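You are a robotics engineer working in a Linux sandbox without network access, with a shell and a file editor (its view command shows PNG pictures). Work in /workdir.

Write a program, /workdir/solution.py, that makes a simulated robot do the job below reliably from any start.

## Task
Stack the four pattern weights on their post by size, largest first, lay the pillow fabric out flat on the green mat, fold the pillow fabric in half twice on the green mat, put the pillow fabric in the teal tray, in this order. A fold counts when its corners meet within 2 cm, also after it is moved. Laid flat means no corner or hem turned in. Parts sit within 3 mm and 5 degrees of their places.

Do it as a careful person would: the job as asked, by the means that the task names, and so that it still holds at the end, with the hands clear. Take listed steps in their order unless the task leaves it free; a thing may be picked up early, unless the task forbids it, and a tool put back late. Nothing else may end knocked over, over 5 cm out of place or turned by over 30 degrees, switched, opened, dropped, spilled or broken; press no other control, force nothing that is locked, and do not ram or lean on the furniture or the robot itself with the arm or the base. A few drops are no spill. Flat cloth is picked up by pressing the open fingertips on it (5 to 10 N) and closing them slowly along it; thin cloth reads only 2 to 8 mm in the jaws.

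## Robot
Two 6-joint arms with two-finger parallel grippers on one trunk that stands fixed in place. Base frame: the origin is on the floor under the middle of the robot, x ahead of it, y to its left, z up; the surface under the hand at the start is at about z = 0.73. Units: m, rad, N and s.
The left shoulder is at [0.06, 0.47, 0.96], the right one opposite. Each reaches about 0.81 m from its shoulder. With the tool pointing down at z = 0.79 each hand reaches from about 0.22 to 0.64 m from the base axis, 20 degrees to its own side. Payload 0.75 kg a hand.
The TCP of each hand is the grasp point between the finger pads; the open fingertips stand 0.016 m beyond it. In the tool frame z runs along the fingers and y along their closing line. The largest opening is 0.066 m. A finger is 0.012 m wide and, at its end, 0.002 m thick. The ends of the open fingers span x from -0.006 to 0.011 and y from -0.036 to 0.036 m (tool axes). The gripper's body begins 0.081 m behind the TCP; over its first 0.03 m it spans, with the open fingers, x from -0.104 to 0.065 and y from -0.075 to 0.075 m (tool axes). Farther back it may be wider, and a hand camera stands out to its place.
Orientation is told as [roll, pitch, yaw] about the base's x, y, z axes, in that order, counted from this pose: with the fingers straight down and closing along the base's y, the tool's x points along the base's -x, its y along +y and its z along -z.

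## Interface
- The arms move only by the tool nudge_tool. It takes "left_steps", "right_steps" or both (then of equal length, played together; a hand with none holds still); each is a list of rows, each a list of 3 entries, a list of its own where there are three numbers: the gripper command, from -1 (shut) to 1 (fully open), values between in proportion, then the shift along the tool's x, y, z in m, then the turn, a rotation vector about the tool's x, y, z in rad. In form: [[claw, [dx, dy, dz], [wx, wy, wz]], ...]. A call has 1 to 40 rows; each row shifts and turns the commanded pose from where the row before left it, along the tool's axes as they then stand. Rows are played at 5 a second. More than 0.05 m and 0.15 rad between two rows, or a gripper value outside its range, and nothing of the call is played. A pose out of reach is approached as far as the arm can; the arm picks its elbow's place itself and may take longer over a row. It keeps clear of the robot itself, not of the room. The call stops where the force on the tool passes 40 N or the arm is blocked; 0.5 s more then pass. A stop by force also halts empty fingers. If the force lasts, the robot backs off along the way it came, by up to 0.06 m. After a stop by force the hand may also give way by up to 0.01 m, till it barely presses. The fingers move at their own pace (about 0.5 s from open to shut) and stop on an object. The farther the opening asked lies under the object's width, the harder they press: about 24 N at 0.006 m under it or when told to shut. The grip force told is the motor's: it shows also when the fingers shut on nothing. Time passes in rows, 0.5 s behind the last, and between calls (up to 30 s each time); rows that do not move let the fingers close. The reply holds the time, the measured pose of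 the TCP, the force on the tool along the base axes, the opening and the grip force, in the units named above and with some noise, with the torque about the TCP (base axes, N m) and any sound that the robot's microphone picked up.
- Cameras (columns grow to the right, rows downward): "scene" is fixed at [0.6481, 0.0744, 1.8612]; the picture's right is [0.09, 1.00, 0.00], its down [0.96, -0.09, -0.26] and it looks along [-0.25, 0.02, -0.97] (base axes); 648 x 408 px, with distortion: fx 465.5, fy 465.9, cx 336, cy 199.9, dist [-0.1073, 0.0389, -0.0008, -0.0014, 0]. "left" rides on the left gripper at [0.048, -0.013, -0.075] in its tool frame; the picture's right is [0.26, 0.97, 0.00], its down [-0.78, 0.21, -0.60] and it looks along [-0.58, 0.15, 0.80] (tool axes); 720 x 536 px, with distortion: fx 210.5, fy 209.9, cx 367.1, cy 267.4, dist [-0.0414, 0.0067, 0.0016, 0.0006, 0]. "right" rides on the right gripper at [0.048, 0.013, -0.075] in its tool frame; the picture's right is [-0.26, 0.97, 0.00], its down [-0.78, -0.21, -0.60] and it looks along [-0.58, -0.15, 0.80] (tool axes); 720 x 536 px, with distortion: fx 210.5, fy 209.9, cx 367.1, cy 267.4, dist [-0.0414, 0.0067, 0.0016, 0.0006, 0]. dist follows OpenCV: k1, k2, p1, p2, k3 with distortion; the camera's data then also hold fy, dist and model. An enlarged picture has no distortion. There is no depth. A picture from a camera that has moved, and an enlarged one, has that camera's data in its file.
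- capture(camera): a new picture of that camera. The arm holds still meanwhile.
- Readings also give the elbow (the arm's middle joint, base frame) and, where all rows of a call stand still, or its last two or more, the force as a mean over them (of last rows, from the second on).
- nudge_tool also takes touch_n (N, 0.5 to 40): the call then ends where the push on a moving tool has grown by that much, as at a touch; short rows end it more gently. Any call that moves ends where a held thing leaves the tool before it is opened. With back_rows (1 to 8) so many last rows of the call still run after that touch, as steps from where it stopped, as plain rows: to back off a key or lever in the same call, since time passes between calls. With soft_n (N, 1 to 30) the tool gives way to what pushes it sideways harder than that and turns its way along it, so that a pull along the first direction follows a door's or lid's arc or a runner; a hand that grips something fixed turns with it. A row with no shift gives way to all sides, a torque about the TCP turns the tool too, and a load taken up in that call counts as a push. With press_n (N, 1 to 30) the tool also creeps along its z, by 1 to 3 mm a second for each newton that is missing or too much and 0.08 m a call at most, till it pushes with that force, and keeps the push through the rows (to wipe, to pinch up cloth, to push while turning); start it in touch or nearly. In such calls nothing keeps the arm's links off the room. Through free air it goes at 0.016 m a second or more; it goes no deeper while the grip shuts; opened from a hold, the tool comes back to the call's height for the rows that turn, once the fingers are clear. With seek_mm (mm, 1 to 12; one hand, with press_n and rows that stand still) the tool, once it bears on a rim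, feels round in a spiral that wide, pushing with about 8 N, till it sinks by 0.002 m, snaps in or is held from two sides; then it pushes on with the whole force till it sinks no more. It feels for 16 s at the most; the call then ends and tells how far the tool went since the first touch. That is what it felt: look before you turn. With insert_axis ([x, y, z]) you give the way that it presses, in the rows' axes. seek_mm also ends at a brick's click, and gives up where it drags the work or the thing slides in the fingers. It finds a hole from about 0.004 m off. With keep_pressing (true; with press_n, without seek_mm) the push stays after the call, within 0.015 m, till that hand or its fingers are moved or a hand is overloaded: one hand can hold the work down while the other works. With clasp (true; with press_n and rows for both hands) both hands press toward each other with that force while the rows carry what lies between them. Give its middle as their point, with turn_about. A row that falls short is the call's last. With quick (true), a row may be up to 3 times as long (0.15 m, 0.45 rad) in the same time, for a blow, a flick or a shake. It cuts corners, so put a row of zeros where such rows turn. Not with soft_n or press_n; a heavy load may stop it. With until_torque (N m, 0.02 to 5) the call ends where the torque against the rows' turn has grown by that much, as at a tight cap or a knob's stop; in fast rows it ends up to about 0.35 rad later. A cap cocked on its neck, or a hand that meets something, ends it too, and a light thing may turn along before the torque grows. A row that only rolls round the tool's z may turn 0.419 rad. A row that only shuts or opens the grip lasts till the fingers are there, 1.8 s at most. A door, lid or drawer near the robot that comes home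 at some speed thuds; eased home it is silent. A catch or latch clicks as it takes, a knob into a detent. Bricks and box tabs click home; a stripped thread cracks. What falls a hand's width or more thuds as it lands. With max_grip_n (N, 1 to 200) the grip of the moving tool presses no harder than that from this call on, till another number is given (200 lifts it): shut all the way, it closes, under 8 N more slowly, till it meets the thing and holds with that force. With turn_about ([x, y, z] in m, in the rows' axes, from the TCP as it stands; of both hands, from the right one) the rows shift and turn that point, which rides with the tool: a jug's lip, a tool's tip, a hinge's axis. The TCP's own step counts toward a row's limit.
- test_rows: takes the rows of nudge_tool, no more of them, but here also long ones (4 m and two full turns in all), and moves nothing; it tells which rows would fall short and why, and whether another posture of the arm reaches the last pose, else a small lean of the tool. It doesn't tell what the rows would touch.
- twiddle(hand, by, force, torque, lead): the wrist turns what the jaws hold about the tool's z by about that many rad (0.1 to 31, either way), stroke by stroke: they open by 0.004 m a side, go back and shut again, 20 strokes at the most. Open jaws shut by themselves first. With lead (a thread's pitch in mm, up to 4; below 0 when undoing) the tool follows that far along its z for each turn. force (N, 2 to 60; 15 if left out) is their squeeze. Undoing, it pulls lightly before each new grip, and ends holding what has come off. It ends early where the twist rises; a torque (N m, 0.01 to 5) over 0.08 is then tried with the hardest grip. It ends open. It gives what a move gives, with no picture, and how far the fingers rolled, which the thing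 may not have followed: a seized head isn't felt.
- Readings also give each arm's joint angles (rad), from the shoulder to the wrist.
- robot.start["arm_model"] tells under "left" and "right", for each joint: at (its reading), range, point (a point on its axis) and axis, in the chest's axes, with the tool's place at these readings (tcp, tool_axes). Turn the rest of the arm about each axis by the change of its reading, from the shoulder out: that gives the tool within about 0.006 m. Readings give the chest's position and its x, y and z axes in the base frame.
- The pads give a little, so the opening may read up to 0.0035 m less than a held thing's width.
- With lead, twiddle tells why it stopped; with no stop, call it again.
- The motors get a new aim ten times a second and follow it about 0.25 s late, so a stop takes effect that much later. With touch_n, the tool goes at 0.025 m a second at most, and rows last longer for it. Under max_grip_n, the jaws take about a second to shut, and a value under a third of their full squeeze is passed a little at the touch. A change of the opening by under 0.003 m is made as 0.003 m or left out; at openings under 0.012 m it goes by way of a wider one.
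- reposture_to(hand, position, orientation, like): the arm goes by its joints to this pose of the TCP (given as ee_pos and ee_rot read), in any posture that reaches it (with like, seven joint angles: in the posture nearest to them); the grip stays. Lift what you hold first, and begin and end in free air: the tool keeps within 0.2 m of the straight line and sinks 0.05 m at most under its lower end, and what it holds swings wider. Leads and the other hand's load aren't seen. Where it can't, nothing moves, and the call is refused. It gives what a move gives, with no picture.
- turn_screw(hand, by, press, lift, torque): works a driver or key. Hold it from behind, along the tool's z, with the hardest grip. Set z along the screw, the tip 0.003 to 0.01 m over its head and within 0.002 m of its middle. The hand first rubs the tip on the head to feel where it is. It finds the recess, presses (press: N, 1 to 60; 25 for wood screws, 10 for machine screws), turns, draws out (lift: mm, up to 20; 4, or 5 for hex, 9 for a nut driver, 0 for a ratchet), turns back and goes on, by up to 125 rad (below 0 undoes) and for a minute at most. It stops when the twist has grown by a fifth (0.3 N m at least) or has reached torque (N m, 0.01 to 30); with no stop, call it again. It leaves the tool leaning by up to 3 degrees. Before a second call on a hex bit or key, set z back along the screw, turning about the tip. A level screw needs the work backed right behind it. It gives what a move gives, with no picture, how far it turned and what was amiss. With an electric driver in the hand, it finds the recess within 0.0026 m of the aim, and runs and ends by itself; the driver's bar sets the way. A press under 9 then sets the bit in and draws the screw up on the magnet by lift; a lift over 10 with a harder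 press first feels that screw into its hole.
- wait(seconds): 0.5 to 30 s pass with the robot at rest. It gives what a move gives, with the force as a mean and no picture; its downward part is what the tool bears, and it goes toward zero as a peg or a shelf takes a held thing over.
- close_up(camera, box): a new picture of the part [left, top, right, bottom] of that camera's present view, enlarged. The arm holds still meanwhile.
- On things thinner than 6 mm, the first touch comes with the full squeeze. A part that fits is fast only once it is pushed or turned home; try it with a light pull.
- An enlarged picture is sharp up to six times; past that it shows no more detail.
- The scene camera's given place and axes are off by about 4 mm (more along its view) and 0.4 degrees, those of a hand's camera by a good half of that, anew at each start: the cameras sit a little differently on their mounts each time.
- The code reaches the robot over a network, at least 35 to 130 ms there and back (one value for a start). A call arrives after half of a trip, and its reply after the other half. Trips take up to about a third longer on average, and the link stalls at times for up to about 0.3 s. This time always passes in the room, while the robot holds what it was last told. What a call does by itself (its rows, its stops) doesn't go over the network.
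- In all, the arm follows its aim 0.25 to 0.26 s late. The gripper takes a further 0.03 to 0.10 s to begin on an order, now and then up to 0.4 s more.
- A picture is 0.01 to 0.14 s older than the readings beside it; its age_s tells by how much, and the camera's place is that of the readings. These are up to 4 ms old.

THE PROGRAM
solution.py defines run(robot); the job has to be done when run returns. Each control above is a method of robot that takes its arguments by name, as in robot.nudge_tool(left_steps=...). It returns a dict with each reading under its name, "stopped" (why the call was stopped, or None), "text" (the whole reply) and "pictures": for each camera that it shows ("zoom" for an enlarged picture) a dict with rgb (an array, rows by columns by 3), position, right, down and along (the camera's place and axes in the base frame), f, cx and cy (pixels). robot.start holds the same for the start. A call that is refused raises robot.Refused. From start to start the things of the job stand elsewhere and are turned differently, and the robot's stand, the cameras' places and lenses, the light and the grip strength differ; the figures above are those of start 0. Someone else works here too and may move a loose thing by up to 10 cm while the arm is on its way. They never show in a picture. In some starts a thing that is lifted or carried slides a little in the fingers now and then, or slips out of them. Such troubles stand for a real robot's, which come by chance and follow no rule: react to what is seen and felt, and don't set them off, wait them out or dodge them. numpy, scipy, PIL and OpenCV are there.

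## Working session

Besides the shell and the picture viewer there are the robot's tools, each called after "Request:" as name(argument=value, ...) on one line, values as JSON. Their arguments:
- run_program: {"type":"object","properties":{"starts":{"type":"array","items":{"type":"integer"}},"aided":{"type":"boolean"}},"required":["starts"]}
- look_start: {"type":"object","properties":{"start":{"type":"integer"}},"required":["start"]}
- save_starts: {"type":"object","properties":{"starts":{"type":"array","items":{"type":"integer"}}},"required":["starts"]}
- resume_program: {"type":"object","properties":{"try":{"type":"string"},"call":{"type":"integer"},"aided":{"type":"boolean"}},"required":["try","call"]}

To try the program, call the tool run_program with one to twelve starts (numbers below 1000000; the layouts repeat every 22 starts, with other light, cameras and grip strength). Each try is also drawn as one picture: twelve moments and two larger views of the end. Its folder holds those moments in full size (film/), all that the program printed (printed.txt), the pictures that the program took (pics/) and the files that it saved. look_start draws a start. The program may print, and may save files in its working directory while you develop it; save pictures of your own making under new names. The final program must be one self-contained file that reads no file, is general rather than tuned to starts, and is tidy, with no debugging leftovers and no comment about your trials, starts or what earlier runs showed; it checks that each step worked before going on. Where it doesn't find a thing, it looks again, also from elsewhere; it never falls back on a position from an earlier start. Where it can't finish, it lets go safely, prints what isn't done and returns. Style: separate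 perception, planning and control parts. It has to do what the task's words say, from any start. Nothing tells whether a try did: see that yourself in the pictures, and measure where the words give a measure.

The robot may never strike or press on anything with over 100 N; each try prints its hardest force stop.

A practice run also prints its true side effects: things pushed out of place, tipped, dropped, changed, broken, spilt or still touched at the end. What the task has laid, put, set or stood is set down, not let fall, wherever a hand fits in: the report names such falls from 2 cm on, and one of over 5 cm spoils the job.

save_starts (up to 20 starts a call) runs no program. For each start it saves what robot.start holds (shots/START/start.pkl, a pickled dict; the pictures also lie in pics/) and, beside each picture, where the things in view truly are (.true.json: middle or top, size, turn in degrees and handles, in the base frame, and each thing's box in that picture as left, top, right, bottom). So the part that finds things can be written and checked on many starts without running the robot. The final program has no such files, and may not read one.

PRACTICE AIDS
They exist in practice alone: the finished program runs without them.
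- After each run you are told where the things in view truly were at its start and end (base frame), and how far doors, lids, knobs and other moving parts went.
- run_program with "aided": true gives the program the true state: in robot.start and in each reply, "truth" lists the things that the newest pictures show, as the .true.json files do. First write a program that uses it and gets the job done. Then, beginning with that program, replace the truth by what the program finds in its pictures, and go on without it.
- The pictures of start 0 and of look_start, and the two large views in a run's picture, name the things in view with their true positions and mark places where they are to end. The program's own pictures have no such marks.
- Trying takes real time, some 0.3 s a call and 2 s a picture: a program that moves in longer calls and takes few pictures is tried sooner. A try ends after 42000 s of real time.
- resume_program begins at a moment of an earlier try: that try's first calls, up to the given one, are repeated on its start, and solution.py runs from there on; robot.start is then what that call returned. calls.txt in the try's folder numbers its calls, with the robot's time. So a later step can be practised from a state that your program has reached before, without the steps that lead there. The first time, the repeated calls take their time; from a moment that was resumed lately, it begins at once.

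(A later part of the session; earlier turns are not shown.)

```bash
cd /workdir; cat src/80_fold*; cat src/40_fabric_plan.py
```

```text
def centre_on_crease(rig, grips):
    """Look from just above the grips, and tell them as shifted onto the fabric's middle line."""
    rig.move({hand: raised(grip, 0.02) for hand, grip in grips.items()}, rest=1)
    centred = {}
    for hand, grip in grips.items():
        across = unit(grip.axes[:2, 1])
        centred[hand] = shifted(grip, across * (mirror_line(rig.hand_view(hand), grip.point, across) or 0.0))
    return centred


def try_pleats(rig, grips, pleat, follow, lenient=()):
    """Gather pleats, while the hands follow the closing fingers by some shift.

    Jaws that have not got all layers cleanly let them out again; tells these hands. The lenient ones keep a bunched pleat."""
    if not press_down(rig, grips, pleat.push):
        raise Mishap("a hand was stopped on its way")
    for hand in grips:
        if rig.push(hand) > 20:
            log('NOTE ease', hand, rig.push(hand))  #dev
            rig.move({hand: raised(rig.goal(hand), 0.0012)})
    closed = close_along(rig, grips, follow, pleat.grip)
    rig.move({hand: raised(shifted(grip, follow), 0.012) for hand, grip in grips.items()}, speed=0.05, rest=2)
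    for h in grips: log('PINCHED', h, rig.opening(h)); rig.hand_view(h)  #dev
    thinnest, thickest = pleat.thickness
    failed = [hand for hand in grips if not (closed and thinnest < rig.opening(hand) < (np.inf if hand in lenient else thickest))]
    if failed:
        press_down(rig, {hand: shifted(grips[hand], follow) for hand in failed})
        close_along(rig, failed, -follow, pleat.width)
        rig.move({hand: raised(grips[hand], 0.03) for hand in failed}, speed=0.1)
    return failed


def take_pleats(rig, grips, pleat, steps, follow=np.zeros(2), lenient=()):
    """Get a clean pleat in both hands, going aside by some steps if need be; tells the grips."""
    grips, failed = dict(grips), HANDS
    for count, step in enumerate((np.zeros(2), *steps)):
        grips.update({hand: shifted(grips[hand], step) for hand in failed})
        failed = try_pleats(rig, {hand: grips[hand] for hand in failed}, pleat, follow, lenient if count < len(steps) else HANDS)
        if not failed:
            return {hand: shifted(grip, follow) for hand, grip in grips.items()}
    raise Mishap("the jaws get no clean hold of all layers")


def check_fold(seen, size):
    cg('FOLD'); log('NOTE size', ss(1000 * (np.sort(seen.box.size) - size)), round(seen.area / size.prod(), 3))  #dev
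    if np.abs(np.sort(seen.box.size) - size).max() > 0.04:
        raise Mishap("the fabric's corners do not meet")
    return seen


def fold_lengthwise(rig, table, seen):
    """Lift the flat fabric by its middle line, so that its halves hang together, and trail it down as a strip."""
    grips, ahead = plan_crease_grips(rig.arms, table, seen), seen.box.axes[:, 0]
    if not travel(rig, grips, CREASE_PLEAT.width):
        raise Mishap("a hand was stopped on its way")
    grips = take_pleats(rig, centre_on_crease(rig, grips), CREASE_PLEAT, np.outer((0.004, -0.008, 0.006, -0.004), leftward(ahead)))
    for paths in plan_trail(grips, ahead):
        lead(rig, paths, speed=0.12, rest=2)
        if rig.goal("left").point[2] > 0.85: [rig.hand_view(h) for h in HANDS]; log('HANG'); fab()  #dev
    unscoop(rig, HANDS, -ahead, 0.03)
    return check_fold(look_afresh(rig, table), STRIP_SIZE)


def turn_strip(rig, table, seen, figure):
    """Turn the strip so that the end at which its lower layer stands out is the near one: that layer will go round
    the outside of the next fold. Tells on which side the strip then is open, and how far the layer stands out."""
    end = lower_layers_end(seen, figure)
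    if end is None:
        raise Mishap("the fabric's corners do not meet")
    swivel(rig, plan_strip_turn(rig.arms, table, seen.box, end[0]), STROKING_JAWS)
    two(end[0])  #dev
    return end


def press_end(rig, hand, corner):
    """Tip the packet's uppermost end forward: the grip has left a kink in it."""
    *approach, end = plan_end_press(rig.arms[hand], corner)
    travel(rig, {hand: approach[0]}, STROKING_JAWS)
    rig.move({hand: approach}, speed=0.08)
    press_down(rig, {hand: end}, 10.0)
    lift_off(rig, [hand])


def fold_crosswise(rig, table, side, overhang):
    """Take the strip's near end, draw the strip within reach by it, and lay it on the far end."""
    grips, ahead = plan_end_grips(check_fold(look_afresh(rig, table), STRIP_SIZE), side)
    if not travel(rig, grips, END_PLEAT.width):
        raise Mishap("a hand was stopped on its way")
    relate()  #dev
    # The loose corners would not be caught so well a second time.
    grips = take_pleats(rig, grips, END_PLEAT, np.outer((-0.005, -0.004, 0.006), ahead), END_PLEAT.width / 2 * ahead, [side])
    middle = (grips["left"].point + grips["right"].point)[:2] / 2
    back = max(0.225, table.mat.corners[:, 0].min() - 0.075) - middle[0]
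    lead(rig, plan_end_carry(rig.arms, table, grips, middle, ahead, [(0.0, 0.03, 0.3), (back, 0.19, 0.3)]), speed=0.1, rest=2)
    corner, middle = plan_end_place(look_at_fabric(rig, table), {hand: rig.goal(hand).point for hand in HANDS}, side,
                                    overhang, rig.opening(OTHER[side]))

    def lay(stations, **options):
        lead(rig, plan_end_carry(rig.arms, table, grips, middle, -corner.axes[0], stations), **options)
        shot(rig, side)  #dev

    log('NOTE end', ss(1000 * middle))  #dev
    lay([(-0.215, 0.17, 0.3), (-0.13, 0.14, 0.3), (-0.062, 0.06, 0.3), (-0.054, 0.024, 0.3)], speed=0.08, rest=1)
    # The rear fingers draw back to let the end spring open; it falls forward as the front ones leave.
    lay([(-0.077, 0.032, 0.3)], speed=0.014, jaws=dict.fromkeys(HANDS, 0.05), rest=1)
    lay([(-0.059, 0.04, 0.3), (-0.029, 0.08, 0.3)], speed=0.05)
    park(rig, [OTHER[side]])
    press_end(rig, side, corner)
    seen = check_fold(look_afresh(rig, table), PACKET_SIZE)
    insets = (outermost_corners(seen.rim, corner) - corner.place) @ corner.axes.T
    log('NOTE beyond', ss(1000 * insets), ss(1000 * (TC() - corner.place) @ corner.axes.T) if Spy.truth else '')  #dev
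    if length(np.minimum(insets - LOWEST_CORNER, 0)).max() > CORNERS_MEET + 0.001:
        raise Mishap("the strip's end has fallen beyond the other one")
    return seen


def turn_packet(rig, table, seen):
    swivel(rig, {"left": plan_packet_turn(rig.arms["left"], table, seen.box)}, FULL_OPENING)


def corner_gap(rig, table, hand, corner, figure):
    """Measure a packet's loose corner. Tells the uppermost layer's, how far that lies behind the one that is farthest
    along and how high it is, and the widest gap between the corners."""
    views, floor = [], table.floor_at(corner.place + 0.05 * corner.axes.sum(0))
    for pose in plan_corner_looks(corner):
        travel(rig, {hand: pose}, FULL_OPENING, rest=1)
        views.append(rig.hand_view(hand, above(corner.place + list(product((-0.025, 0.15), (-0.025, 0.07))) @ corner.axes)))
    uppermost, outermost = uppermost_corner(views, corner, figure), corners_in(views[0], corner, floor)
    if uppermost is None or outermost is None:
        raise Mishap("the packet's corners do not lie open on each other")
    corners, (*behind, height) = np.vstack([uppermost, outermost]), uppermost - outermost[0]
    note_gap(corner, corners)  #dev
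    return corner._replace(place=uppermost[:2]), behind @ corner.axes[0], height, length(corners[:, None] - corners).max()


def uncurl(rig, table, hand, corner):
    """Bend the kink behind a corner the other way: raise a ridge there between the fingertips, and draw it flat again."""
    pose = over_corner(corner, (0.024, 0.008), table.floor_at(corner.place + 0.05 * corner.axes.sum(0)) + 0.004)
    if travel(rig, {hand: pose}, 0.04) and press_down(rig, {hand: pose}, 6.0):
        for opening in (0.019, 0.043):
            rig.set_jaws({hand: opening}, rows=4)
    lift_off(rig, [hand])


def even_corners(rig, table, side, figure, kinked=False):
    """Draw the packet's uppermost corner forward and lay it down, till it meets the others; tells the silhouette."""
    tugs = uncurls = 0
    while True:
        seen = check_fold(look_afresh(rig, table), PACKET_SIZE)
        corner = loose_corner(seen, side)
        uppermost, behind, height, gap = corner_gap(rig, table, "right", corner, figure)
        if tugs < 3 and behind > 0.004 + 0.003 * tugs:
            tugs += 1
            rub(rig, "right", -(behind + 0.012) * corner.axes[0], plan_tug(seen, corner), 3.0)
        elif uncurls < kinked + (height > 0.009):
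            uncurls += 1
            uncurl(rig, table, "right", uppermost)
        elif gap > CORNERS_MEET:
            raise Mishap("the fabric's corners do not meet")
        else:
            return seen


def take_packet(rig, table, seen, side, figure):
    """Scoop up the packet's closed end. The finger that bears on it holds still, or it would drag the upper half along."""
    for width in PACKET_PLEAT.width + np.array([0.0, 0.007, -0.005, 0.012]):
        grips = {"left": plan_scoop(rig.arms["left"], table, seen, width)}
        park(rig, ["right"])
        travel(rig, grips, width)
        if not try_pleats(rig, grips, PACKET_PLEAT._replace(width=width), -width / 2 * seen.box.axes[:, 1]):
            return
        seen = even_corners(rig, table, side, figure)
    raise Mishap("the jaws get no clean hold of all layers")


def put_in_tray(rig, table, side):
    """Draw the held packet over the tray's wall, so that its layers stay lying on each other."""
    survey(rig, table)
    tray = table.vessels["teal tray"].outline
    lead(rig, {"left": plan_tray_entry(tray, side)}, speed=0.08, rest=1)
    unscoop(rig, ["left"], tray.axes[:, 1], 0.036)


def settle_in_tray(rig, table, side, figure):
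    """See that the packet lies within the tray with its corners together; a corner that stands up is laid down."""
    for spare in (2, 1, 0):
        seen = check_fold(look_afresh(rig, table), PACKET_SIZE)
        log('NOTE in', round(1000 * table.vessels["teal tray"].outline.depth(seen.rim).min()))  #dev
        if table.vessels["teal tray"].outline.depth(seen.rim).min() < -0.01:
            raise Mishap("the packet hangs over the tray's wall")
        uppermost, behind, _, gap = corner_gap(rig, table, "left", loose_corner(seen, side), figure)
        if gap < CORNERS_MEET - 0.002 * spare:
            return
        if not spare or behind > 0.025:
            raise Mishap("the fabric's corners have parted in the tray")
        uncurl(rig, table, "left", uppermost)


def put_fabric_away(rig, table, to_do):
    """Spread the fabric, fold it and put it in the tray; after a mishap it is taken up afresh."""
    tried = []
    for spare in reversed(range(FABRIC_ROUNDS)):
        try:
            to_do[:] = STEPS[1:]
            set_down(rig, table)
            flat = spread_out(rig, table, tried)
            log('NOTE FLAT', round(Spy.t), true_slant()); draw(rig); KEEP['figure'] = flat.corner_figure()  #dev
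            to_do.pop(0)
            figure = flat.corner_figure()
            side, overhang = turn_strip(rig, table, fold_lengthwise(rig, table, flat), figure)
            turn_packet(rig, table, fold_crosswise(rig, table, side, overhang))
            packet = even_corners(rig, table, side, figure, kinked=True)
            to_do.pop(0)
            take_packet(rig, table, packet, side, figure)
            put_in_tray(rig, table, side)
            settle_in_tray(rig, table, side, figure)
            if Spy.t < KEEP.get('again', 0): continue  #dev
            to_do.pop(0)
            return
        except Mishap:
            log('NOTE MISHAP', traceback.format_exc().split('Mishap: ')[-1].strip())  #dev
            if not spare or rig.reading["t"] > PATIENCE:
                raise


def run(robot):
    rig, table, to_do = Rig(robot), None, list(STEPS)
    try:
        table = Table(calibrate(rig))
        stack_weights(rig, table)
        put_fabric_away(rig, table, to_do)
    except (StepFailed, robot.Refused) as trouble:
        print(f"Stopped, as {trouble}. Not done: {'; '.join(to_do)}.")
    try:
        set_down(rig, table)
        park(rig)
    except (StepFailed, robot.Refused) as trouble:
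        print(f"The hands are not clear, as {trouble}.")
# How far inside the rim the fingertips are set down, how wide they open, and the angle from a tip's
# middle line to the pleat that they raise.
Bite = namedtuple("Bite", "margin opening slant")
HEAP_BITE = Bite(0.008, 0.05, 0.0)
# Where a hand has a corner, along and across the corner's middle line, and how it is turned from that line.
Grip = namedtuple("Grip", "offset skew")
HANGING_GRIP = Grip(np.array([0.022, 0.0]), 0.0)
# How much fabric the jaws gather, how hard they press on it, how far they shut, and between which openings
# they then hold a clean pleat: a thinner one lacks a layer, and a thicker one is bunched.
Pleat = namedtuple("Pleat", "width push grip thickness")
CREASE_PLEAT = Pleat(PLEAT_WIDTH, 7.0, 0.001, (0.0013, 0.004))
END_PLEAT = Pleat(0.054, 8.0, FABRIC_GRIP, (0.00215, 0.0052))
PACKET_PLEAT = Pleat(0.04, 10.0, FABRIC_GRIP, (0.0028, 0.0048))
# At the strip's end: how far inside its open and its creased side the hands take it,
# and how far they lean away from each other.
END_INSET = {True: 0.014, False: 0.02}
END_LEAN = {"left": 0.3, "right": 0.45}


def hem_bite(hand, way):
    """The bite that gathers the end of a hem which both hands will hold, and will lay down going ahead (1) or back (-1)."""
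    return Bite(0.01, PLEAT_WIDTH, -way * SIDE[hand] * np.pi / 4)


def plan_pinch(arm, table, place, facing, opening, twist, lean=(0, 0)):
    """The pose that sets both fingertips on the fabric about a place, and what it costs."""
    pose, cost = hand_pose(arm, above(place, table.floor_at(place)), facing, table.obstacles, opening, twist,
                           level=True, inside=table.vessels.get(table.vessel_at(place)), lean=lean)
    return raised(pose, 0.001 + 0.004 * abs(pose.axes[2, 0])), cost


def plan_bite(arm, table, tip, bite, swing=0.0):
    """The pose in which to pinch a tip that will then be turned by some angle, and what it costs."""
    edges = heading(bearing(tip.inward) + np.array([-np.pi / 4, np.pi / 4]))
    outward = bearing(arm.outward(tip.place))
    facing = heading(outward + min((wrapped(bearing(tip.inward) + bite.slant + half - outward) for half in (0, np.pi)),
                                   key=lambda twist: max(1.3 * abs(twist), abs(twist + swing))))
    for freedom in (1.5, 0.2):
        place = tip.place + (bite.margin + bite.opening / 2 * np.abs(edges @ leftward(facing))) @ edges
        pose, cost = plan_pinch(arm, table, place, facing, bite.opening, freedom)
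        facing = facing_of(pose)
    return pose, cost


def grip_on(corner, pose):
    return Grip(np.array([corner.inward, leftward(corner.inward)]) @ (pose.point[:2] - corner.place),
                bearing(facing_of(pose)) - bearing(corner.inward))


def plan_release(arm, table, grip, corner):
    """The pose in which a hand has a held corner in a given place."""
< truncated lines 290-297 >
...urn plan_pinch(arm, table, seen.rim_toward(way) + (0.005 - width / 2) * way, ahead, width, 0.0)[0]


def plan_tray_entry(tray, side):
    """The poses through which the hand draws the packet over the tray's nearer end wall and onto its floor.

    Its open side, which is given, keeps away from the side wall. The fingers end up leaning, so that they clear
    the far wall and the held end falls outward."""
    ahead = tray.axes[:, 0]
    return [Pose(above(tray.place((-0.01 * SIDE[side], past - tray.size[1] / 2)), height), turn(lean * np.r_[ahead, 0]) @ hand_axes(ahead))
            for past, height, lean in ((-0.05, 0.09, 0.0), (0.04, 0.1, 0.0), (0.15, 0.09, 0.2), (0.205, 0.03, 0.35), (0.207, 0.013, 0.35))]


def plan_heap_grip(arms, table, seen, tried):
    """The hand and the place on its rim by which to lift a heap of fabric, away from places tried in vain.

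    In the basket the fingers have most room at the middle of a side. Fabric that lies folded is taken well inside
    its rim, where the fingertips meet the uppermost layer alone."""
    tips = seen.corners() + seen.tips()
    if table.vessel_at(seen.middle) == "basket":
        floor = table.vessels["basket"].outline.grown(-0.012)
        tips = [Tip(floor.place(side * floor.size / 2 + aside * leftward(side)), -floor.axes @ side, np.pi + 3 * abs(aside))
                for side, aside in product(heading(np.arange(4) * np.pi / 2), (-0.035, -0.012, 0.012, 0.035))]
    elif seen.is_folded():
        tips = [Tip(seen.middle - 0.04 * inward, inward, np.pi / 2) for inward in heading(np.arange(8) * np.pi / 4)]

    def cost(option):
        hand, tip = option
        return (0.03 * plan_bite(arms[hand], table, tip, HEAP_BITE)[1] + 0.5 * abs(tip.angle - np.pi / 2)
                + 2 * abs(table.mat.local(tip.place)[1]) + 0.8 * tip.place[0]
                + 0.2 * sum(length(tip.place - place) < 0.015 for place in tried))

    return min(product(HANDS, tips), key=cost)


def crowding(table, spot):
    """By how much the flat fabric on a spot would come too near to what stands around."""
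    rim = np.linspace(spot.corners, np.roll(spot.corners, 1, axis=0), 16)
    return max(0.015 - clearance(table.obstacles, above(rim)).min(), 0)


def plan_spot(table):
    """Where the flat fabric is to lie: on the mat, near the robot, and clear of what stands around."""
    mat, tall = table.mat, [thing for thing in table.obstacles if thing.height > 0.02]

    def cost(spot):
        elbow_room = clearance(tall, above(spot.corners))
        return (30 * crowding(table, spot) + 30 * max(0.015 - mat.depth(spot.corners).min(), 0)
                + 30 * np.sum(np.maximum(0.09 - elbow_room, 0) ** 2) + abs(spot.middle[0] - 0.46) + 3 * spot.yaw ** 2
                + 0.5 * abs(mat.local(spot.middle)[1]))

    return min((Rectangle(mat.place((x, y)), FABRIC_SIZE, mat.yaw + yaw) for x, y, yaw in product(
        np.arange(-0.04, 0.041, 0.01), np.arange(-0.05, 0.051, 0.005), np.arange(-0.2, 0.21, 0.04))), key=cost)


def next_corner(arms, table, seen, points, keepers):
    """Once the fabric has been trailed away from the robot by two points, of which the keepers' are corners: the hand
    that is to keep its corner, and the corner that shares a long hem with that, or None if it is hidden."""
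    def chord(keeper, tip):
        return length(above(tip.place) - points[keeper])

    options = [(keeper, tip) for keeper, tip in product(keepers, seen.tips())
               if tip.angle < 2.1 and tip.place[0] < seen.rim[:, 0].min() + 0.08
               and max(0.29, chord(OTHER[keeper], tip) - 0.02) < chord(keeper, tip) < 0.45
               and plan_bite(arms[OTHER[keeper]], table, tip, hem_bite(OTHER[keeper], -1))[1] < 10]
    return min(options, key=lambda option: abs(chord(*option) - HEM_SPAN - 0.03), default=(keepers[0], None))


def plan_relay(arms, table, seen, ways):
    """By which hem to lay spread fabric down again, far (1) or near (-1), after some ways have been tried in vain:
    the better one, unless that does not help; None if it had better be unfurled afresh."""
    options = [way for way in (-1, 1) if seen.is_spread() and len(ways) < 5 and all(
        plan_bite(arms[hand], table, corner, hem_bite(hand, way))[1] < 10 for hand, corner in seen.hem(way).items())]
    return min(options, key=lambda way: seen.disorder(way) + 0.02 * ways.count(way), default=None)


def plan_stretch(seen, line):
    """The strokes, by hand, that draw the fabric taut between a right and a left corner."""
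    right, left = (seen.corners()[index] for index in line)
    pull = unit(left.place - right.place) * np.clip(seen.shortfall(line) / 2 + 0.004, 0.005, 0.04)
    return {hand: (corner.place + 0.035 * corner.inward, SIDE[hand] * pull) for hand, corner in zip(HANDS, (left, right))}


def plan_stroke(arm, table, place, shift):
    """The pose in which shut fingertips begin a stroke, and what it costs."""
    floor, inside = table.floor_at(place), table.vessels.get(table.vessel_at(place))
    pose, cost = max((hand_pose(arm, above(end, floor), None, table.obstacles, STROKING_JAWS, 1.5, inside=inside)
                      for end in (place, place + shift)), key=lambda option: option[1])
    return Pose(above(place, floor + 0.002), pose.axes), cost


def plan_rub(arms, table, seen, index):
    """How to roll a turned-in corner open: the hand that rubs outward over it, its shift, and where both hands
    begin, as the other one holds the fabric down; None if they cannot get there."""
    hand, corner, outward = HANDS[index < 2], seen.corners()[index].place, seen.box.diagonals[index]
    plans = {OTHER[hand]: plan_stroke(arms[OTHER[hand]], table, corner - 0.28 * outward, np.zeros(2)),
             hand: plan_stroke(arms[hand], table, corner - 0.035 * outward, 0.065 * outward)}
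    if max(cost for _, cost in plans.values()) < 10:
        return hand, 0.065 * outward, {side: pose for side, (pose, _) in plans.items()}
    return None


def plan_crease_grips(arms, table, seen):
    """The poses that pinch the flat fabric near the middles of its short hems; None if they are out of reach."""
    middles = np.array([corner.place for corner in seen.corners()])[np.array([(2, 3), (0, 1)])].mean(1)
    grips = {}
    for hand, middle in zip(HANDS, middles):
        inward = SIDE[hand] * unit(middles[1] - middles[0])
        end = next(place for place in middle + np.arange(-0.03, 0.2, 0.001)[:, None] * inward if seen.depth(place) > 0)
        grips[hand], cost = plan_pinch(arms[hand], table, end + 0.03 * inward, inward, CREASE_PLEAT.width, 0.0)
        log('cost', cost, grips[hand].point, grips[hand].axes[:, 2])  #dev
        if cost > 10:
            return None
    return grips


def plan_trail(grips, ahead):
    """The poses through which two hands lift the fabric by its crease, and trail it down toward the robot:
    so far that both halves are drawn straight."""
    middle = (grips["left"].point + grips["right"].point) / 2
    stations = [(0.0, 0.17), (0.135, 0.17), (0.12, 0.143), (0.05, 0.123), (0.0, 0.08), (-0.05, 0.02), (-0.12, 0.008)]
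    paths = {hand: [] for hand in HANDS}
    for (way, height), (hand, grip) in product(stations, grips.items()):
        place = middle[:2] + way * ahead
        tilt = turn(-np.clip(3 * (place[0] - 0.47), 0, 0.7) * np.r_[leftward(ahead), 0])
        paths[hand].append(Pose(above(place, height) + grip.point - middle, tilt @ grip.axes))
    return {hand: path[:2] for hand, path in paths.items()}, {hand: path[2:] for hand, path in paths.items()}


def turning_stages(table, lying, goal):
    """The places through which folded fabric is slid and turned to a goal, giving way sideways to what stands around."""
    stages = []
    for share in np.linspace(0, 1, 12):
        stage = Rectangle((1 - share) * lying.middle + share * goal.middle, lying.size, (1 - share) * lying.yaw + share * goal.yaw)
        room = min(share, 1 - share) * 0.2
        stages.append(min((stage._replace(middle=stage.middle + [0, aside]) for aside in np.linspace(-room, room, 21)),
                          key=lambda option: 30 * crowding(table, option) + length(option.middle - stage.middle)))
    return stages


def plan_strip_turn(arms, table, lying, side):
    """The poses through which shut fingertips turn the strip, till the end that lay on one side points at the robot."""
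    goal = Rectangle(np.array([0.492, 0.005 + table.mat.middle[1] / 4]), None, SIDE[side] * 1.59)
    paths = {hand: [] for hand in HANDS}
    for stage, hand in product(turning_stages(table, lying, goal), HANDS):
        place = stage.place((0.0, SIDE[hand] * (0.13 if hand == side else 0.095)))
        facing = heading(stage.yaw - goal.yaw / 2 - 0.75 * SIDE[hand])
        pose, _ = hand_pose(arms[hand], above(place, 0.002), facing, table.obstacles, STROKING_JAWS, lean=0.3 * arms[hand].outward(place))
        paths[hand].append(raised(pose, 0.005 * length(pose.axes[2, :2])))
    return paths


def plan_end_grips(seen, side):
    """The poses with one fingertip on the mat before the strip's near end and the other on both its layers,
    and the way along the strip. Its open side is given."""
    corners = seen.hem(-1)
    across = unit(corners["left"].place - corners["right"].place)
    ahead, grips = -leftward(across), {}
    for hand, corner in corners.items():
        inward = -SIDE[hand] * across
        place = corner.place + END_INSET[hand == side] * inward
        edge = (seen.nearest(place + 0.004 * inward - 0.005 * ahead) - place) @ ahead
        grips[hand] = Pose(above(place + (edge + END_PLEAT.width / 2 - 0.006) * ahead, 0.0045),
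                           turn(-0.05 * np.r_[across, 0]) @ hand_axes(across, END_LEAN[hand], inward))
    return grips, ahead


def plan_end_carry(arms, table, grips, middle, ahead, stations):
    """The poses through which both hands carry the strip's end. A station tells how far the end goes ahead of
    a place, how high it is, and how far the fingers point back, so that the end will fall forward."""
    across, half = leftward(ahead), 0.505 * length(grips["left"].point - grips["right"].point)
    paths = {hand: [] for hand in HANDS}
    for (way, height, tilt), hand in product(stations, HANDS):
        point = above(middle + way * ahead + SIDE[hand] * half * across, height)
        options = [Pose(point, turn(back * np.r_[across, 0]) @ hand_axes(across, END_LEAN[hand] + more, -SIDE[hand] * across))
                   for back in np.arange(tilt, -0.31, -0.05) for more in (0.0, 0.07, 0.14)]
        paths[hand].append(next((pose for pose in options if arms[hand].overreach(*pose) < -0.004), options[-1]))
    return paths


def plan_end_place(lower, points, side, overhang, thickness):
    """From the strip's far half and the hands that hold its near end: its loose corner, and the middle of the place
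    where that end belongs. The less its lower layer stood out, and the thicker the pleat is at the creased side,
    the farther the end will spring."""
    corners = {hand: lower.tip_toward(np.array([1.0, SIDE[hand]])).place for hand in HANDS}
    ahead = unit(sum(corners[hand] - points[hand][:2] for hand in HANDS))
    corner = LooseCorner(corners[side], np.array([-ahead, -SIDE[side] * leftward(ahead)]))
    spring = 0.7 * np.clip(0.01 - overhang, -0.006, 0.004) + 2.5 * max(thickness - 0.003, 0.0)
    return corner, corner.place + (spring, END_INSET[True] + 0.5 * length(points["left"] - points["right"])) @ corner.axes


def over_corner(corner, inward, height):
    """An upright hand at some way inside a packet's loose corner, with its jaws closing along the long hems."""
    return Pose(above(corner.place + inward @ corner.axes, height), hand_axes(-leftward(corner.axes[0])))


def plan_end_press(arm, corner):
    """The way by which shut fingertips come down from behind on the packet's open end, near its loose corner."""
    points = [above(corner.place + (back, 0.011) @ corner.axes, height)
              for back, height in ((0.05, 0.04), (0.045, 0.02), (0.016, 0.016), (0.016, 0.005))]
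    return [Pose(point, reaching(arm, points[-1], -leftward(corner.axes[0])).axes) for point in points]


def plan_tug(packet, corner):
    """The poses that pin the packet's inner layer, where it stands out at the closed end, and that bear on the uppermost one."""
    along, inward = corner.axes
    places = {"left": packet.tip_toward(0.6 * along - inward).place + [-0.014, 0.008] @ corner.axes,
              "right": corner.place + [0.07, 0.016] @ corner.axes}
    return {hand: Pose(above(place, 0.003), hand_axes(-leftward(along), 0.33, -SIDE[hand] * along)) for hand, place in places.items()}


def plan_corner_looks(corner):
    """Two poses from which a hand's camera looks down on a loose corner, past the walls of a tray."""
    return [shifted(over_corner(corner, (back, 0.025), 0.1), -0.05 * leftward(corner.axes[0])) for back in (0.02, 0.11)]


def plan_packet_turn(arm, table, lying):
    """The poses through which the left hand's open fingertips turn the packet, till it lies before the tray
    with its closed end toward that."""
    tray, mat = table.vessels["teal tray"].outline, table.mat
    place = mat.place(np.clip(mat.local(tray.place((0.0, -0.34))), (-0.115, -0.13), (0.05, 0.13)))
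    return [plan_pinch(arm, table, stage.middle, heading(stage.yaw - 0.2), FULL_OPENING, 0.0)[0]
            for stage in turning_stages(table, lying, Rectangle(place, None, tray.yaw - np.pi / 2))]


def held_across(spot, ahead, span, height):
    """Both hands' points when they hold an edge across a spot, some way ahead of its middle."""
    return {hand: above(spot.place((ahead, SIDE[hand] * span / 2)), height) for hand in HANDS}


def landing(drop, height):
    """For fabric that hangs down by a drop: how far short of its place and how high the held edge
    goes on the way down, so that the rest trails out behind it."""
    return [(drop + 0.05, drop + 0.04), (drop + 0.05, drop + 0.015), (0.78 * drop, 0.78 * drop),
            (0.03, 0.02 + height), (0.0, height)]


def plan_carry(arms, table, facings, stations):
    """Each holding hand's poses through stations, which tell the fingertips' points by hand.

    Two hands that hold the fabric up lean away from each other, so that they keep clear of it."""
    paths = {hand: [] for hand in stations[0]}
    for station in stations:
        middle = np.mean(list(station.values()), axis=0)
        for hand, point in station.items():
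            lean = unit((middle - point)[:2]) * max(point[2] - TABLE_Z, 1.2 - 7 * length((middle - point)[:2]))
            outward = bearing(arms[hand].outward(point))
            facing = heading(outward + np.clip(wrapped(bearing(facings[hand]) - outward), -2.4, 2.4))
            paths[hand].append(hand_pose(arms[hand], point, facing, table.obstacles, 0.03, 0.3, lean=lean,
                                         inside=table.vessels.get(table.vessel_at(point)))[0])
    return paths
```

```bash
cd /workdir; cat src/55_hands.py; cat src/20_fabric_view.py
```

```text
def travel(rig, poses, opening=None, rest=0):
    """Go over everything on the table to above the given poses."""
    paths = {}
    for hand, pose in poses.items():
        paths[hand] = [end if end.point[2] > TABLE_Z + TRAVEL_HEIGHT else Pose(above(end.point, TRAVEL_HEIGHT), end.axes)
                       for end in (rig.goal(hand), pose)]
    return rig.move(paths, speed=0.23, jaws=None if opening is None else dict.fromkeys(poses, opening), rest=rest)


def lead(rig, paths, **options):
    """Move hands that have the fabric; a stop on the way is a mishap."""
    if not rig.move(paths, **options):
        raise Mishap("a hand was stopped on its way")


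def carry(rig, table, facings, stations, speed=0.2, rest=0):
    """Lead the hands that hold the fabric through stations."""
    lead(rig, plan_carry(rig.arms, table, facings, stations), speed=speed, rest=rest)


def press_down(rig, poses, push=PINCH_PUSH):
    """Set the fingertips of one or both hands down with a push; False if they are stopped on the way."""
    if max(rig.goal(hand).point[2] - pose.point[2] for hand, pose in poses.items()) > 0.025:
        rig.move({hand: raised(pose, 0.012) for hand, pose in poses.items()})
    touches = {hand: shifted(pose, rig.miss(hand)[:2]) for hand, pose in poses.items()}
    for again in range(4):
        aims = {hand: [touch, rig.arms[hand].pressing(touch, rig.aim[hand], push)][bool(again):] for hand, touch in touches.items()}
        if not rig.move(aims, speed=0.06):
            return False
        where(rig, *aims)  #dev
        errors = {hand: rig.tip(hand).point[2] - touch.point[2] for hand, touch in touches.items()}
        touches = {hand: raised(touches[hand], error) for hand, error in errors.items() if abs(error) > 0.0015}
        if not touches:
            break
    return True


def sweep(rig, ends, opening):
    """Draw fingertips that bear on the fabric along the table to their ends."""
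    for _ in range(2):
        rig.move({hand: shifted(rig.goal(hand), end - rig.tip(hand).point[:2]) for hand, end in ends.items()},
                 speed=0.04, jaws=dict.fromkeys(ends, opening))
        where(rig)  #dev
    [rig.hand_view(h) for h in ends if KEEP.get('peek')]  #dev


def close_along(rig, hands, shift, opening):
    """Open or shut the jaws slowly, while the hands go along the table by some shift; False if they are stopped."""
    return rig.move({hand: [shifted(rig.goal(hand), share * shift) for share in np.linspace(0, 1, 9)[1:]] for hand in hands},
                    jaws=dict.fromkeys(hands, opening))


def lift_off(rig, hands):
    rig.move({hand: Pose(rig.tip(hand).point + 0.07 * UP, rig.goal(hand).axes) for hand in hands}, speed=0.15)


def gather(rig, hand, pose):
    """Take hold of the uppermost fold of a heap: a bunch of folds would tangle in the jaws."""
    for height in np.arange(0.031, 0.0, -0.008):
        rig.set_jaws({hand: HEAP_BITE.opening})
        rig.move({hand: raised(pose, height)}, speed=0.12)
        where(rig, hand); rig.hand_view(hand)  #dev
        rig.set_jaws({hand: AIR_GRIP}, rows=4)
        log('PINCHED', hand, rig.opening(hand))  #dev
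        if rig.opening(hand) > 0.005:
            let_go(rig, [hand], 0.02)
            raise Mishap("the jaws have caught more than a fold")
        if rig.opening(hand) > 0.0015:
            break
    rig.move({hand: raised(pose, height + 0.03)}, speed=0.1)
    rig.hand_view(hand)  #dev


def pinch(rig, hand, pose):
    """Gather a pleat of the uppermost layer between the fingertips; tells where they were set down."""
    press_down(rig, {hand: pose})
    grip = rig.tip(hand)
    rig.set_jaws({hand: FABRIC_GRIP})
    rig.move({hand: raised(pose, 0.035)}, speed=0.1)
    log('PINCHED', hand, rig.opening(hand)); rig.hand_view(hand)  #dev
    return grip


def let_go(rig, hands, opening):
    """Open the jaws and draw the fingers straight up."""
    rig.set_jaws(dict.fromkeys(hands, opening))
    lift_off(rig, hands)


def unpinch(rig, table, grips, corners):
    """Set the held corners of a hem down in their places.

    The hands come down toward each other, so that the loose ends trail out behind them and are not
    turned under. The opening fingers then draw the pleats out flat."""
    across = unit(corners["left"].place - corners["right"].place)
    ends = {hand: plan_release(rig.arms[hand], table, grips[hand], corners[hand]) for hand in HANDS}
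    rig.move({hand: raised(shifted(end, -0.008 * SIDE[hand] * across), 0.02) for hand, end in ends.items()}, speed=0.12)
    pleats = {hand: end for hand, end in ends.items() if grips[hand] is not HANGING_GRIP}
    press_down(rig, {hand: shifted(end, -0.034 * SIDE[hand] * across) for hand, end in pleats.items()})
    for hand, end in pleats.items():
        sweep(rig, {hand: end.point[:2] + 0.003 * SIDE[hand] * across}, PLEAT_WIDTH)
    lift_off(rig, pleats)
    for hand in set(ends) - set(pleats):
        rig.move({hand: raised(ends[hand], 0.004)}, speed=0.1)
        let_go(rig, [hand], FULL_OPENING)


def unscoop(rig, hands, outward, opening):
    """Let go of a crease by drawing the outer fingers away, so that it falls outward."""
    poses = {hand: rig.goal(hand) for hand in hands}
    rig.move({hand: Pose(point + np.copysign(opening / 2, axes[:2, 1] @ outward) * axes[:, 1], axes)
              for hand, (point, axes) in poses.items()}, 0.04, dict.fromkeys(hands, opening))
    lift_off(rig, hands)


def swivel(rig, paths, opening):
    """Turn folded fabric on the mat under the fingertips."""
    starts = {hand: path[0] for hand, path in paths.items()}
    if not (travel(rig, starts, opening) and press_down(rig, starts, 7.5)):
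        raise Mishap("a hand was stopped on its way")
    rig.move({hand: [Pose(pose.point + rig.goal(hand).point - path[0].point, pose.axes) for pose in path[1:]]
              for hand, path in paths.items()}, speed=0.06)
    where(rig)  #dev
    lift_off(rig, paths)
    rig.move({hand: shifted(rig.goal(hand), -0.08 * rig.arms[hand].outward(path[-1].point)) for hand, path in paths.items()})


def rub(rig, hand, shift, starts, push=1.5):
    """Hold the fabric down with one hand, and let the other one's fingertips slide lightly over it."""
    if travel(rig, starts, STROKING_JAWS):
        press_down(rig, {OTHER[hand]: starts[OTHER[hand]]}, 11.0)
        press_down(rig, {hand: starts[hand]}, push)
        rig.move({hand: shifted(rig.goal(hand), shift)}, speed=0.04)
        lift_off(rig, HANDS)


def stroke(rig, table, strokes, push=PINCH_PUSH):
    """Shift the fabric under the fingertips of one or both hands; a stroke tells a place and a shift."""
    plans = {hand: plan_stroke(rig.arms[hand], table, *path) for hand, path in strokes.items()}
    poses = {hand: pose for hand, (pose, _) in plans.items()}
    if max(cost for _, cost in plans.values()) < 10 and travel(rig, poses, STROKING_JAWS):
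        press_down(rig, poses, push)
        sweep(rig, {hand: rig.tip(hand).point[:2] + shift for hand, (_, shift) in strokes.items()}, STROKING_JAWS)
        lift_off(rig, strokes)


def orange_coloured(rgb):
    hue, saturation, _ = hue_saturation_value(rgb)
    glaring = (rgb[..., 0] > 225) & (rgb[..., 1] < 0.8 * rgb[..., 0])  # the red is cut off, so the colour pales
    return (hue > 5) & (hue < 28) & (saturation > 0.4) & (tint(rgb) > 0.13) | glaring & (saturation > 0.3)


def print_of(rgb):
    """The print's figure: high on its lavender leaves, low on its orange ground."""
    light = np.log(np.float32(rgb) + 12)
    return cv2.GaussianBlur(light[..., 2] - light[..., 0], (0, 0), 1.5)


def best_match(picture, pattern):
    """How well a pattern fits into a picture at best, and at which row and column."""
    _, score, _, (column, row) = cv2.minMaxLoc(cv2.matchTemplate(picture, pattern, cv2.TM_CCOEFF_NORMED))
    return score, row, column


def millimetres(grid):
    """A grid that is told in millimetres, as a two-way array of places."""
    return 0.001 * np.moveaxis(grid, 0, -1)


def printed(top):
    """Where a map shows the orange and lavender print."""
    _, saturation, value = hue_saturation_value(top.rgb)
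    tints, orange = tint(top.rgb), orange_coloured(top.rgb)
    if top.area(orange) < 2e-4:
        return np.zeros_like(orange)
    bright = value > 0.4 * np.median(value[orange])
    mask = (tints > np.median(tints[orange]) - 0.27) & (bright | (saturation > 0.35))
    mask &= cv2.dilate(np.uint8(orange & bright), top.disc(0.036)) > 0
    return top.opened(top.closed(mask, 0.003), 0.003)


def fabric_patches(top):
    """The parts of a map that show the print, largest first."""
    return top.patches(printed(top), 4e-4)


def mirror_line(view, place, across):
    """How far the fabric's middle line passes from a place, in a direction across it; None if it does not show.

    The print is mirrored about that line."""
    top = TopView(view, place, 0.09, 0.001, 0.002)
    figure, shown = print_of(top.rgb), cv2.erode(np.uint8(printed(top)), top.disc(0.004))
    layers, matches = np.dstack([figure, shown]), []
    for slant in np.linspace(-0.16, 0.16, 9):
        axes = heading(bearing(across) + slant + np.array([0, np.pi / 2]))
        strip = top.sample(place[:2] + millimetres(np.mgrid[-60:61, -50:51:2]) @ axes, layers)
        for offset in range(-25, 26):
            ahead, behind = strip[63 + offset:96 + offset], strip[25 + offset:58 + offset][::-1]
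            both = ahead[..., 1] * behind[..., 1] > 0.99
            if both.sum() > 250:
                matches.append((np.corrcoef(ahead[both, 0], behind[both, 0])[0, 1], offset, slant))
    score, offset, slant = max(matches, default=(0, 0, 0))
    log('NOTE axis', round(score, 2), offset, round(slant, 2))  #dev
    return 0.001 * offset if score > 0.6 else None


Tip = namedtuple("Tip", "place inward angle")


def hem_corners(right, left, way):
    """The corners at the ends of a far (1) or a near (-1) hem, by the hand on their side."""
    across = unit(left - right)
    return {hand: Tip(place, unit(way * leftward(across) - SIDE[hand] * across), np.pi / 2)
            for hand, place in (("right", right), ("left", left))}


class Silhouette:
    """The fabric's outline on the table."""

    SPACING = 0.002
    HEMS = {-1: (0, 3), 1: (1, 2)}  # the near and the far one, as lines from a right corner to a left one
    DIAGONALS = ((0, 2), (1, 3))
    OPEN_CORNER = 0.026  # the most bluntness that an open corner shows

    def __init__(self, top, patch):
        self.top = top
        self.area = top.area(patch)
        self.middle = top.places[patch].mean(0)
        rim = ndimage.gaussian_filter1d(top.outline(patch), 1.5, axis=0, mode="wrap")
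        run = np.r_[0, np.cumsum(length(np.diff(rim, axis=0)))]
        self.rim = np.stack([np.interp(np.arange(0, run[-1], self.SPACING), run, part) for part in rim.T], -1)
        self.box = Rectangle.around(self.rim)

    def depth(self, place):
        """How far a place lies inside the outline; negative outside."""
        return cv2.pointPolygonTest(np.float32(self.rim), (float(place[0]), float(place[1])), True)

    def stretch(self, place, distance):
        """The rim from a place on for some way: anticlockwise, or back if the distance is negative."""
        steps = np.arange(int(abs(distance) / self.SPACING) + 1) * int(np.sign(distance))
        return self.rim[(np.argmin(length(self.rim - place)) + steps) % len(self.rim)]

    def tip_at(self, place):
        ahead, behind = (unit(self.stretch(place, way)[-1] - place) for way in (0.045, -0.045))
        angle = (bearing(behind) - bearing(ahead)) % (2 * np.pi)
        return Tip(place, heading(bearing(ahead) + angle / 2), angle)

    def tip_toward(self, direction):
        return self.tip_at(self.rim[np.argmax(self.rim @ direction)])

    def tips(self):
        """The outline's pointed places, anticlockwise."""
        angles = np.array([self.tip_at(place).angle for place in self.rim])
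        sharpest = angles == ndimage.minimum_filter1d(angles, 31, mode="wrap")
        return [self.tip_at(place) for place in self.rim[sharpest & (angles < 2.3)]]

    def corners(self):
        """The four outermost tips: near right, far right, far left, near left."""
        return [self.tip_toward(outward) for outward in self.box.diagonals]

    def nearest(self, place):
        return self.rim[np.argmin(length(self.rim - place[:2]))]

    def rim_toward(self, direction):
        """Where a line from the middle leaves the outline."""
        return self.rim[np.argmax(unit(self.rim - self.middle) @ direction)]

    def hem(self, way):
        """The corners of the far (1) or the near (-1) hem, by the hand on their side."""
        return hem_corners(*(self.corners()[index].place for index in self.HEMS[way]), way)

    def bluntness(self, place, outward):
        """How broad a corner's very end is: a corner that is turned in or under ends in a straight edge."""
        end = self.rim[length(self.rim - place) < 0.05] - place
        ways = heading(bearing(outward) + np.linspace(-0.2, 0.2, 5))
        return max(np.ptp(end[end @ way > (end @ way).max() - 0.003] @ leftward(way)) for way in ways)

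    def corner_print(self, index):
        """The print in a corner by the millimetre; rows run along the long hem."""
        hems = [self.stretch(self.corners()[index].place, way * (-1) ** index)[12:] for way in (-0.07, 0.07)]
        axes = np.array([unit(hem[-1] - hem[0]) for hem in hems])
        normals = leftward(axes.T).T
        meeting = np.linalg.lstsq(normals, np.sum(normals * np.mean(hems, axis=1), axis=1), rcond=None)[0]
        return print_of(self.top.sample(meeting + millimetres(np.mgrid[:125, :54]) @ axes))

    def corner_figure(self):
        """The print that all four corners show."""
        return np.median([self.corner_print(index) for index in range(4)], axis=0)

    def open_corners(self):
        """Which corners lie open. The print is mirrored, so an open corner shows the same figure as another."""
        prints = [self.corner_print(index)[4:50, 4:50] for index in range(4)]
        likeness = [max(best_match(other, own[3:-3, 3:-3])[0] for other in prints if other is not own) for own in prints]
        bluntness = [self.bluntness(corner.place, outward) for corner, outward in zip(self.corners(), self.box.diagonals)]
        return (np.array(likeness) > 0.55) & (np.array(bluntness) < self.OPEN_CORNER)

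    def shortfall(self, line):
        """By how much two corners lie nearer to each other than on the flat fabric."""
        flat, corners = Rectangle(self.middle, FABRIC_SIZE, 0.0).corners, self.corners()
        return length(flat[line[0]] - flat[line[1]]) - length(corners[line[0]].place - corners[line[1]].place)

    def worst_shortfall(self):
        return max(self.shortfall((index - 1, index)) for index in range(4))

    def disorder(self, way):
        """Zero for a far (1) or near (-1) hem that lies at full length with open corners, and more the worse it lies."""
        line = self.HEMS[way]
        return 0.03 * np.sum(~self.open_corners()[list(line)]) + max(self.shortfall(line) - 0.02, 0)

    def deepest_dent(self):
        """How far the rim falls back behind the straight lines from corner to corner."""
        places = np.array([corner.place for corner in self.corners()])
        return max(-self.depth(place) for place in np.linspace(places, np.roll(places, 1, axis=0), 30).reshape(-1, 2))

    def is_spread(self):
        return self.area > 0.09 and min(map(self.shortfall, self.HEMS.values())) < 0.075

    def is_folded(self):
        return not self.is_spread() and self.area > 0.82 * self.box.size.prod()

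    def is_flat(self):
        """The near hem has to be the straightest, as the first fold will hide it."""
        return (self.area > 0.972 * FABRIC_SIZE.prod() and self.open_corners().all() and self.deepest_dent() < 0.017
                and self.worst_shortfall() < 0.02 and self.shortfall(self.HEMS[-1]) < 0.014)


def tip_near(view, tip, spread=0.022):
    """A tip of the fabric as a closer picture shows it; as it was, if it is not to be seen."""
    top = TopView(view, tip.place, 0.13, 0.001, 0.002)
    for patch in fabric_patches(top)[:1]:
        rim = Silhouette(top, patch).rim
        near = rim[length(rim - tip.place) < spread]
        if len(near):
            return tip._replace(place=near[np.argmin(near @ tip.inward)])
    return tip


def lower_layers_end(strip, figure):
    """On which side and how far the lower layer stands out at the end of a strip that lies with its hems on the far
    side; None if the upper layer's corners are not at the strip's."""
    right, left = (best_match(strip.corner_print(index)[:74], figure[8:56, 10:44]) for index in strip.HEMS[1])
    log('NOTE ends', np.round([right, left], 2).tolist())  #dev
    if min(right[0], left[0]) < 0.8:
        return None
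    return "right" if right[1] > left[1] else "left", 0.001 * abs(right[1] - left[1])


# Where the four corners of a packet lie, and the ways from there along its long and its short hems.
LooseCorner = namedtuple("LooseCorner", "place axes")


def loose_corner(packet, side):
    """The loose corner of a packet that lies with its closed end to the left, and was folded open on a given side."""
    axes = np.array([packet.box.axes[:, 1], -SIDE[side] * packet.box.axes[:, 0]])
    return LooseCorner(packet.tip_toward(-axes.sum(0)).place, axes)


def outermost_corners(rim, corner):
    """The corners that stand out at a packet's loose corner, from the one farthest along to the one farthest across."""
    rim = rim[length(rim - corner.place) < 0.035]
    return rim[np.argmin(rim @ corner.axes.T @ [[1, 1, 0.35], [0.35, 1, 1]], axis=0)]


def corners_in(view, corner, floor):
    """The outermost corners as a close picture shows them; None if it does not."""
    top = TopView(view, corner.place, 0.06, 0.0005, floor + 0.003)
    for patch in fabric_patches(top)[:1]:
        return above(outermost_corners(top.outline(patch), corner), floor + 0.001)
    return None


def print_place(view, corner, figure, first, last):
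    """Find the rows of a flat corner's figure between two distances from its short hem on a packet. Tells how well
    they fit, how many millimetres along and across the loose corner they put their own, and how they are turned."""
    def fit(yaw):
        places = corner.place + millimetres(np.mgrid[first - 20:last + 34, -16:84]) @ corner.axes @ turn(yaw * UP)[:2, :2]
        score, along, across = best_match(print_of(view.sample(above(places, 0.008))), figure[first:last, 4:])
        return score, along - 20, across - 20, yaw

    return max(map(fit, np.linspace(-0.2, 0.2, 9)))


def uppermost_corner(views, corner, figure):
    """The corner of a packet's uppermost layer, found by laying the print of a flat corner on it; None if it does not show."""
    def surface(along, across, yaw, height, sag, curl, flap):
        """The points of a corner, by the millimetre, that sags and then curls up toward its short hem, most at its tip."""
        rows, columns = grid = np.mgrid[:60, :36]
        slopes = (np.interp(rows, [19, 25, 41, 47], [curl, sag, sag, 0.0])
                  + flap * np.interp(rows, [19, 25], [1, 0]) * np.interp(columns, [0, 24], [1, 0]))
        short, rise = (np.cumsum(part[::-1], axis=0)[::-1] for part in (1 - np.cos(slopes), np.sin(slopes)))
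        places = millimetres(grid + np.array([along + short, across + 0 * short])) @ corner.axes @ turn(yaw * UP)[:2, :2]
        return above(corner.place + places) + 0.001 * (height + rise[..., None]) * UP

    def misfit(shape):
        shown = [print_of(view.sample(surface(*shape))) for view in views]
        return -np.mean([np.corrcoef(seen[part].ravel(), figure[part].ravel())[0, 1]
                         for seen, part in product(shown, (np.s_[2:16, 2:18], np.s_[2:25, 2:36], np.s_[2:60, 2:36]))])

    log('NOTE ruck', np.round(print_place(views[0], corner, figure, 45, 125), 2).tolist())  #dev
    if print_place(views[0], corner, figure, 45, 125)[0] < 0.6:  # it is rucked, and the next layer shows in its place
        return None
    flat = print_place(views[0], corner, figure, 26, 76)[1:]
    first = np.array(min((flat + rest for rest in product((4, 8, 12, 16), (-0.4, -0.1, 0.2), np.arange(-0.5, 1.3, 0.25), (0,))),
                         key=misfit))
    simplex = np.vstack([first, first + np.diag([1.5, 1.5, 0.04, 2, 0.15, 0.15, 0.2])])
    fit = minimize(misfit, first, method="Nelder-Mead", options=dict(initial_simplex=simplex, xatol=0.01))
    log('NOTE fit', round(-fit.fun, 2), fit.x[3:].round(1))  #dev
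    return surface(*fit.x)[0, 0] if fit.fun < -0.78 else None


def fabric_extent(view):
    """A rectangle around the fabric, wherever it is on the table; None if it is not to be seen."""
    top = TopView(view, WORK_AREA.middle, 0.75, 0.002, 0.02)
    patches = [patch for patch in fabric_patches(top)
               if top.area(patch) > 0.004 and WORK_AREA.depth(top.places[patch].mean(0)) > 0]
    return Rectangle.around(top.outline(patches[0])) if patches else None


# The lowest point of hanging fabric, and the bearing along which the fabric lies flat just above it.
HangingTip = namedtuple("HangingTip", "point plane")


def hanging_tip(views, region, heights):
    """The lowest tip of fabric that hangs over a region, between two heights, as all the pictures
    allow it; None if none hangs there."""
    step = 0.003
    local = np.array(list(product(*(np.arange(-half, half + step / 2, step) for half in region.size / 2))))
    points = np.array([above(region.place(local), height) for height in np.arange(*heights, step)])
    masks = [cv2.erode(cv2.dilate(255 * np.uint8(orange_coloured(view.rgb)), np.ones((13, 13))), np.ones((9, 9)))
             for view in views]
    filled = np.all([view.sample(points, mask) > 127 for view, mask in zip(views, masks)], axis=0)
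    levels = np.nonzero(filled.any(1))[0]
    levels = max(np.split(levels, 1 + np.nonzero(np.diff(levels) * step > 0.025)[0]), key=len)
    if len(levels) * step < 0.015:
        return None
    lowest, body = points[levels[0]][filled[levels[0]]][0], points[filled]
    end = body[(length(body - lowest) < 0.05) & (body[:, 2] < lowest[2] + 0.023), :2]
    middle = body[length(body - lowest) < 0.025, :2].mean(0)
    sights = np.array([bearing(middle - view.pose.point[:2]) for view in views])
    widths = np.ptp(end @ leftward(heading(sights).T), axis=0)
    planes = np.linspace(0, np.pi, 36, endpoint=False)
    misfit = length(0.004 + 0.044 * np.abs(np.sin(planes[:, None] - sights)) - widths)
    return HangingTip(np.r_[middle, lowest[2]], planes[np.argmin(misfit)])
```

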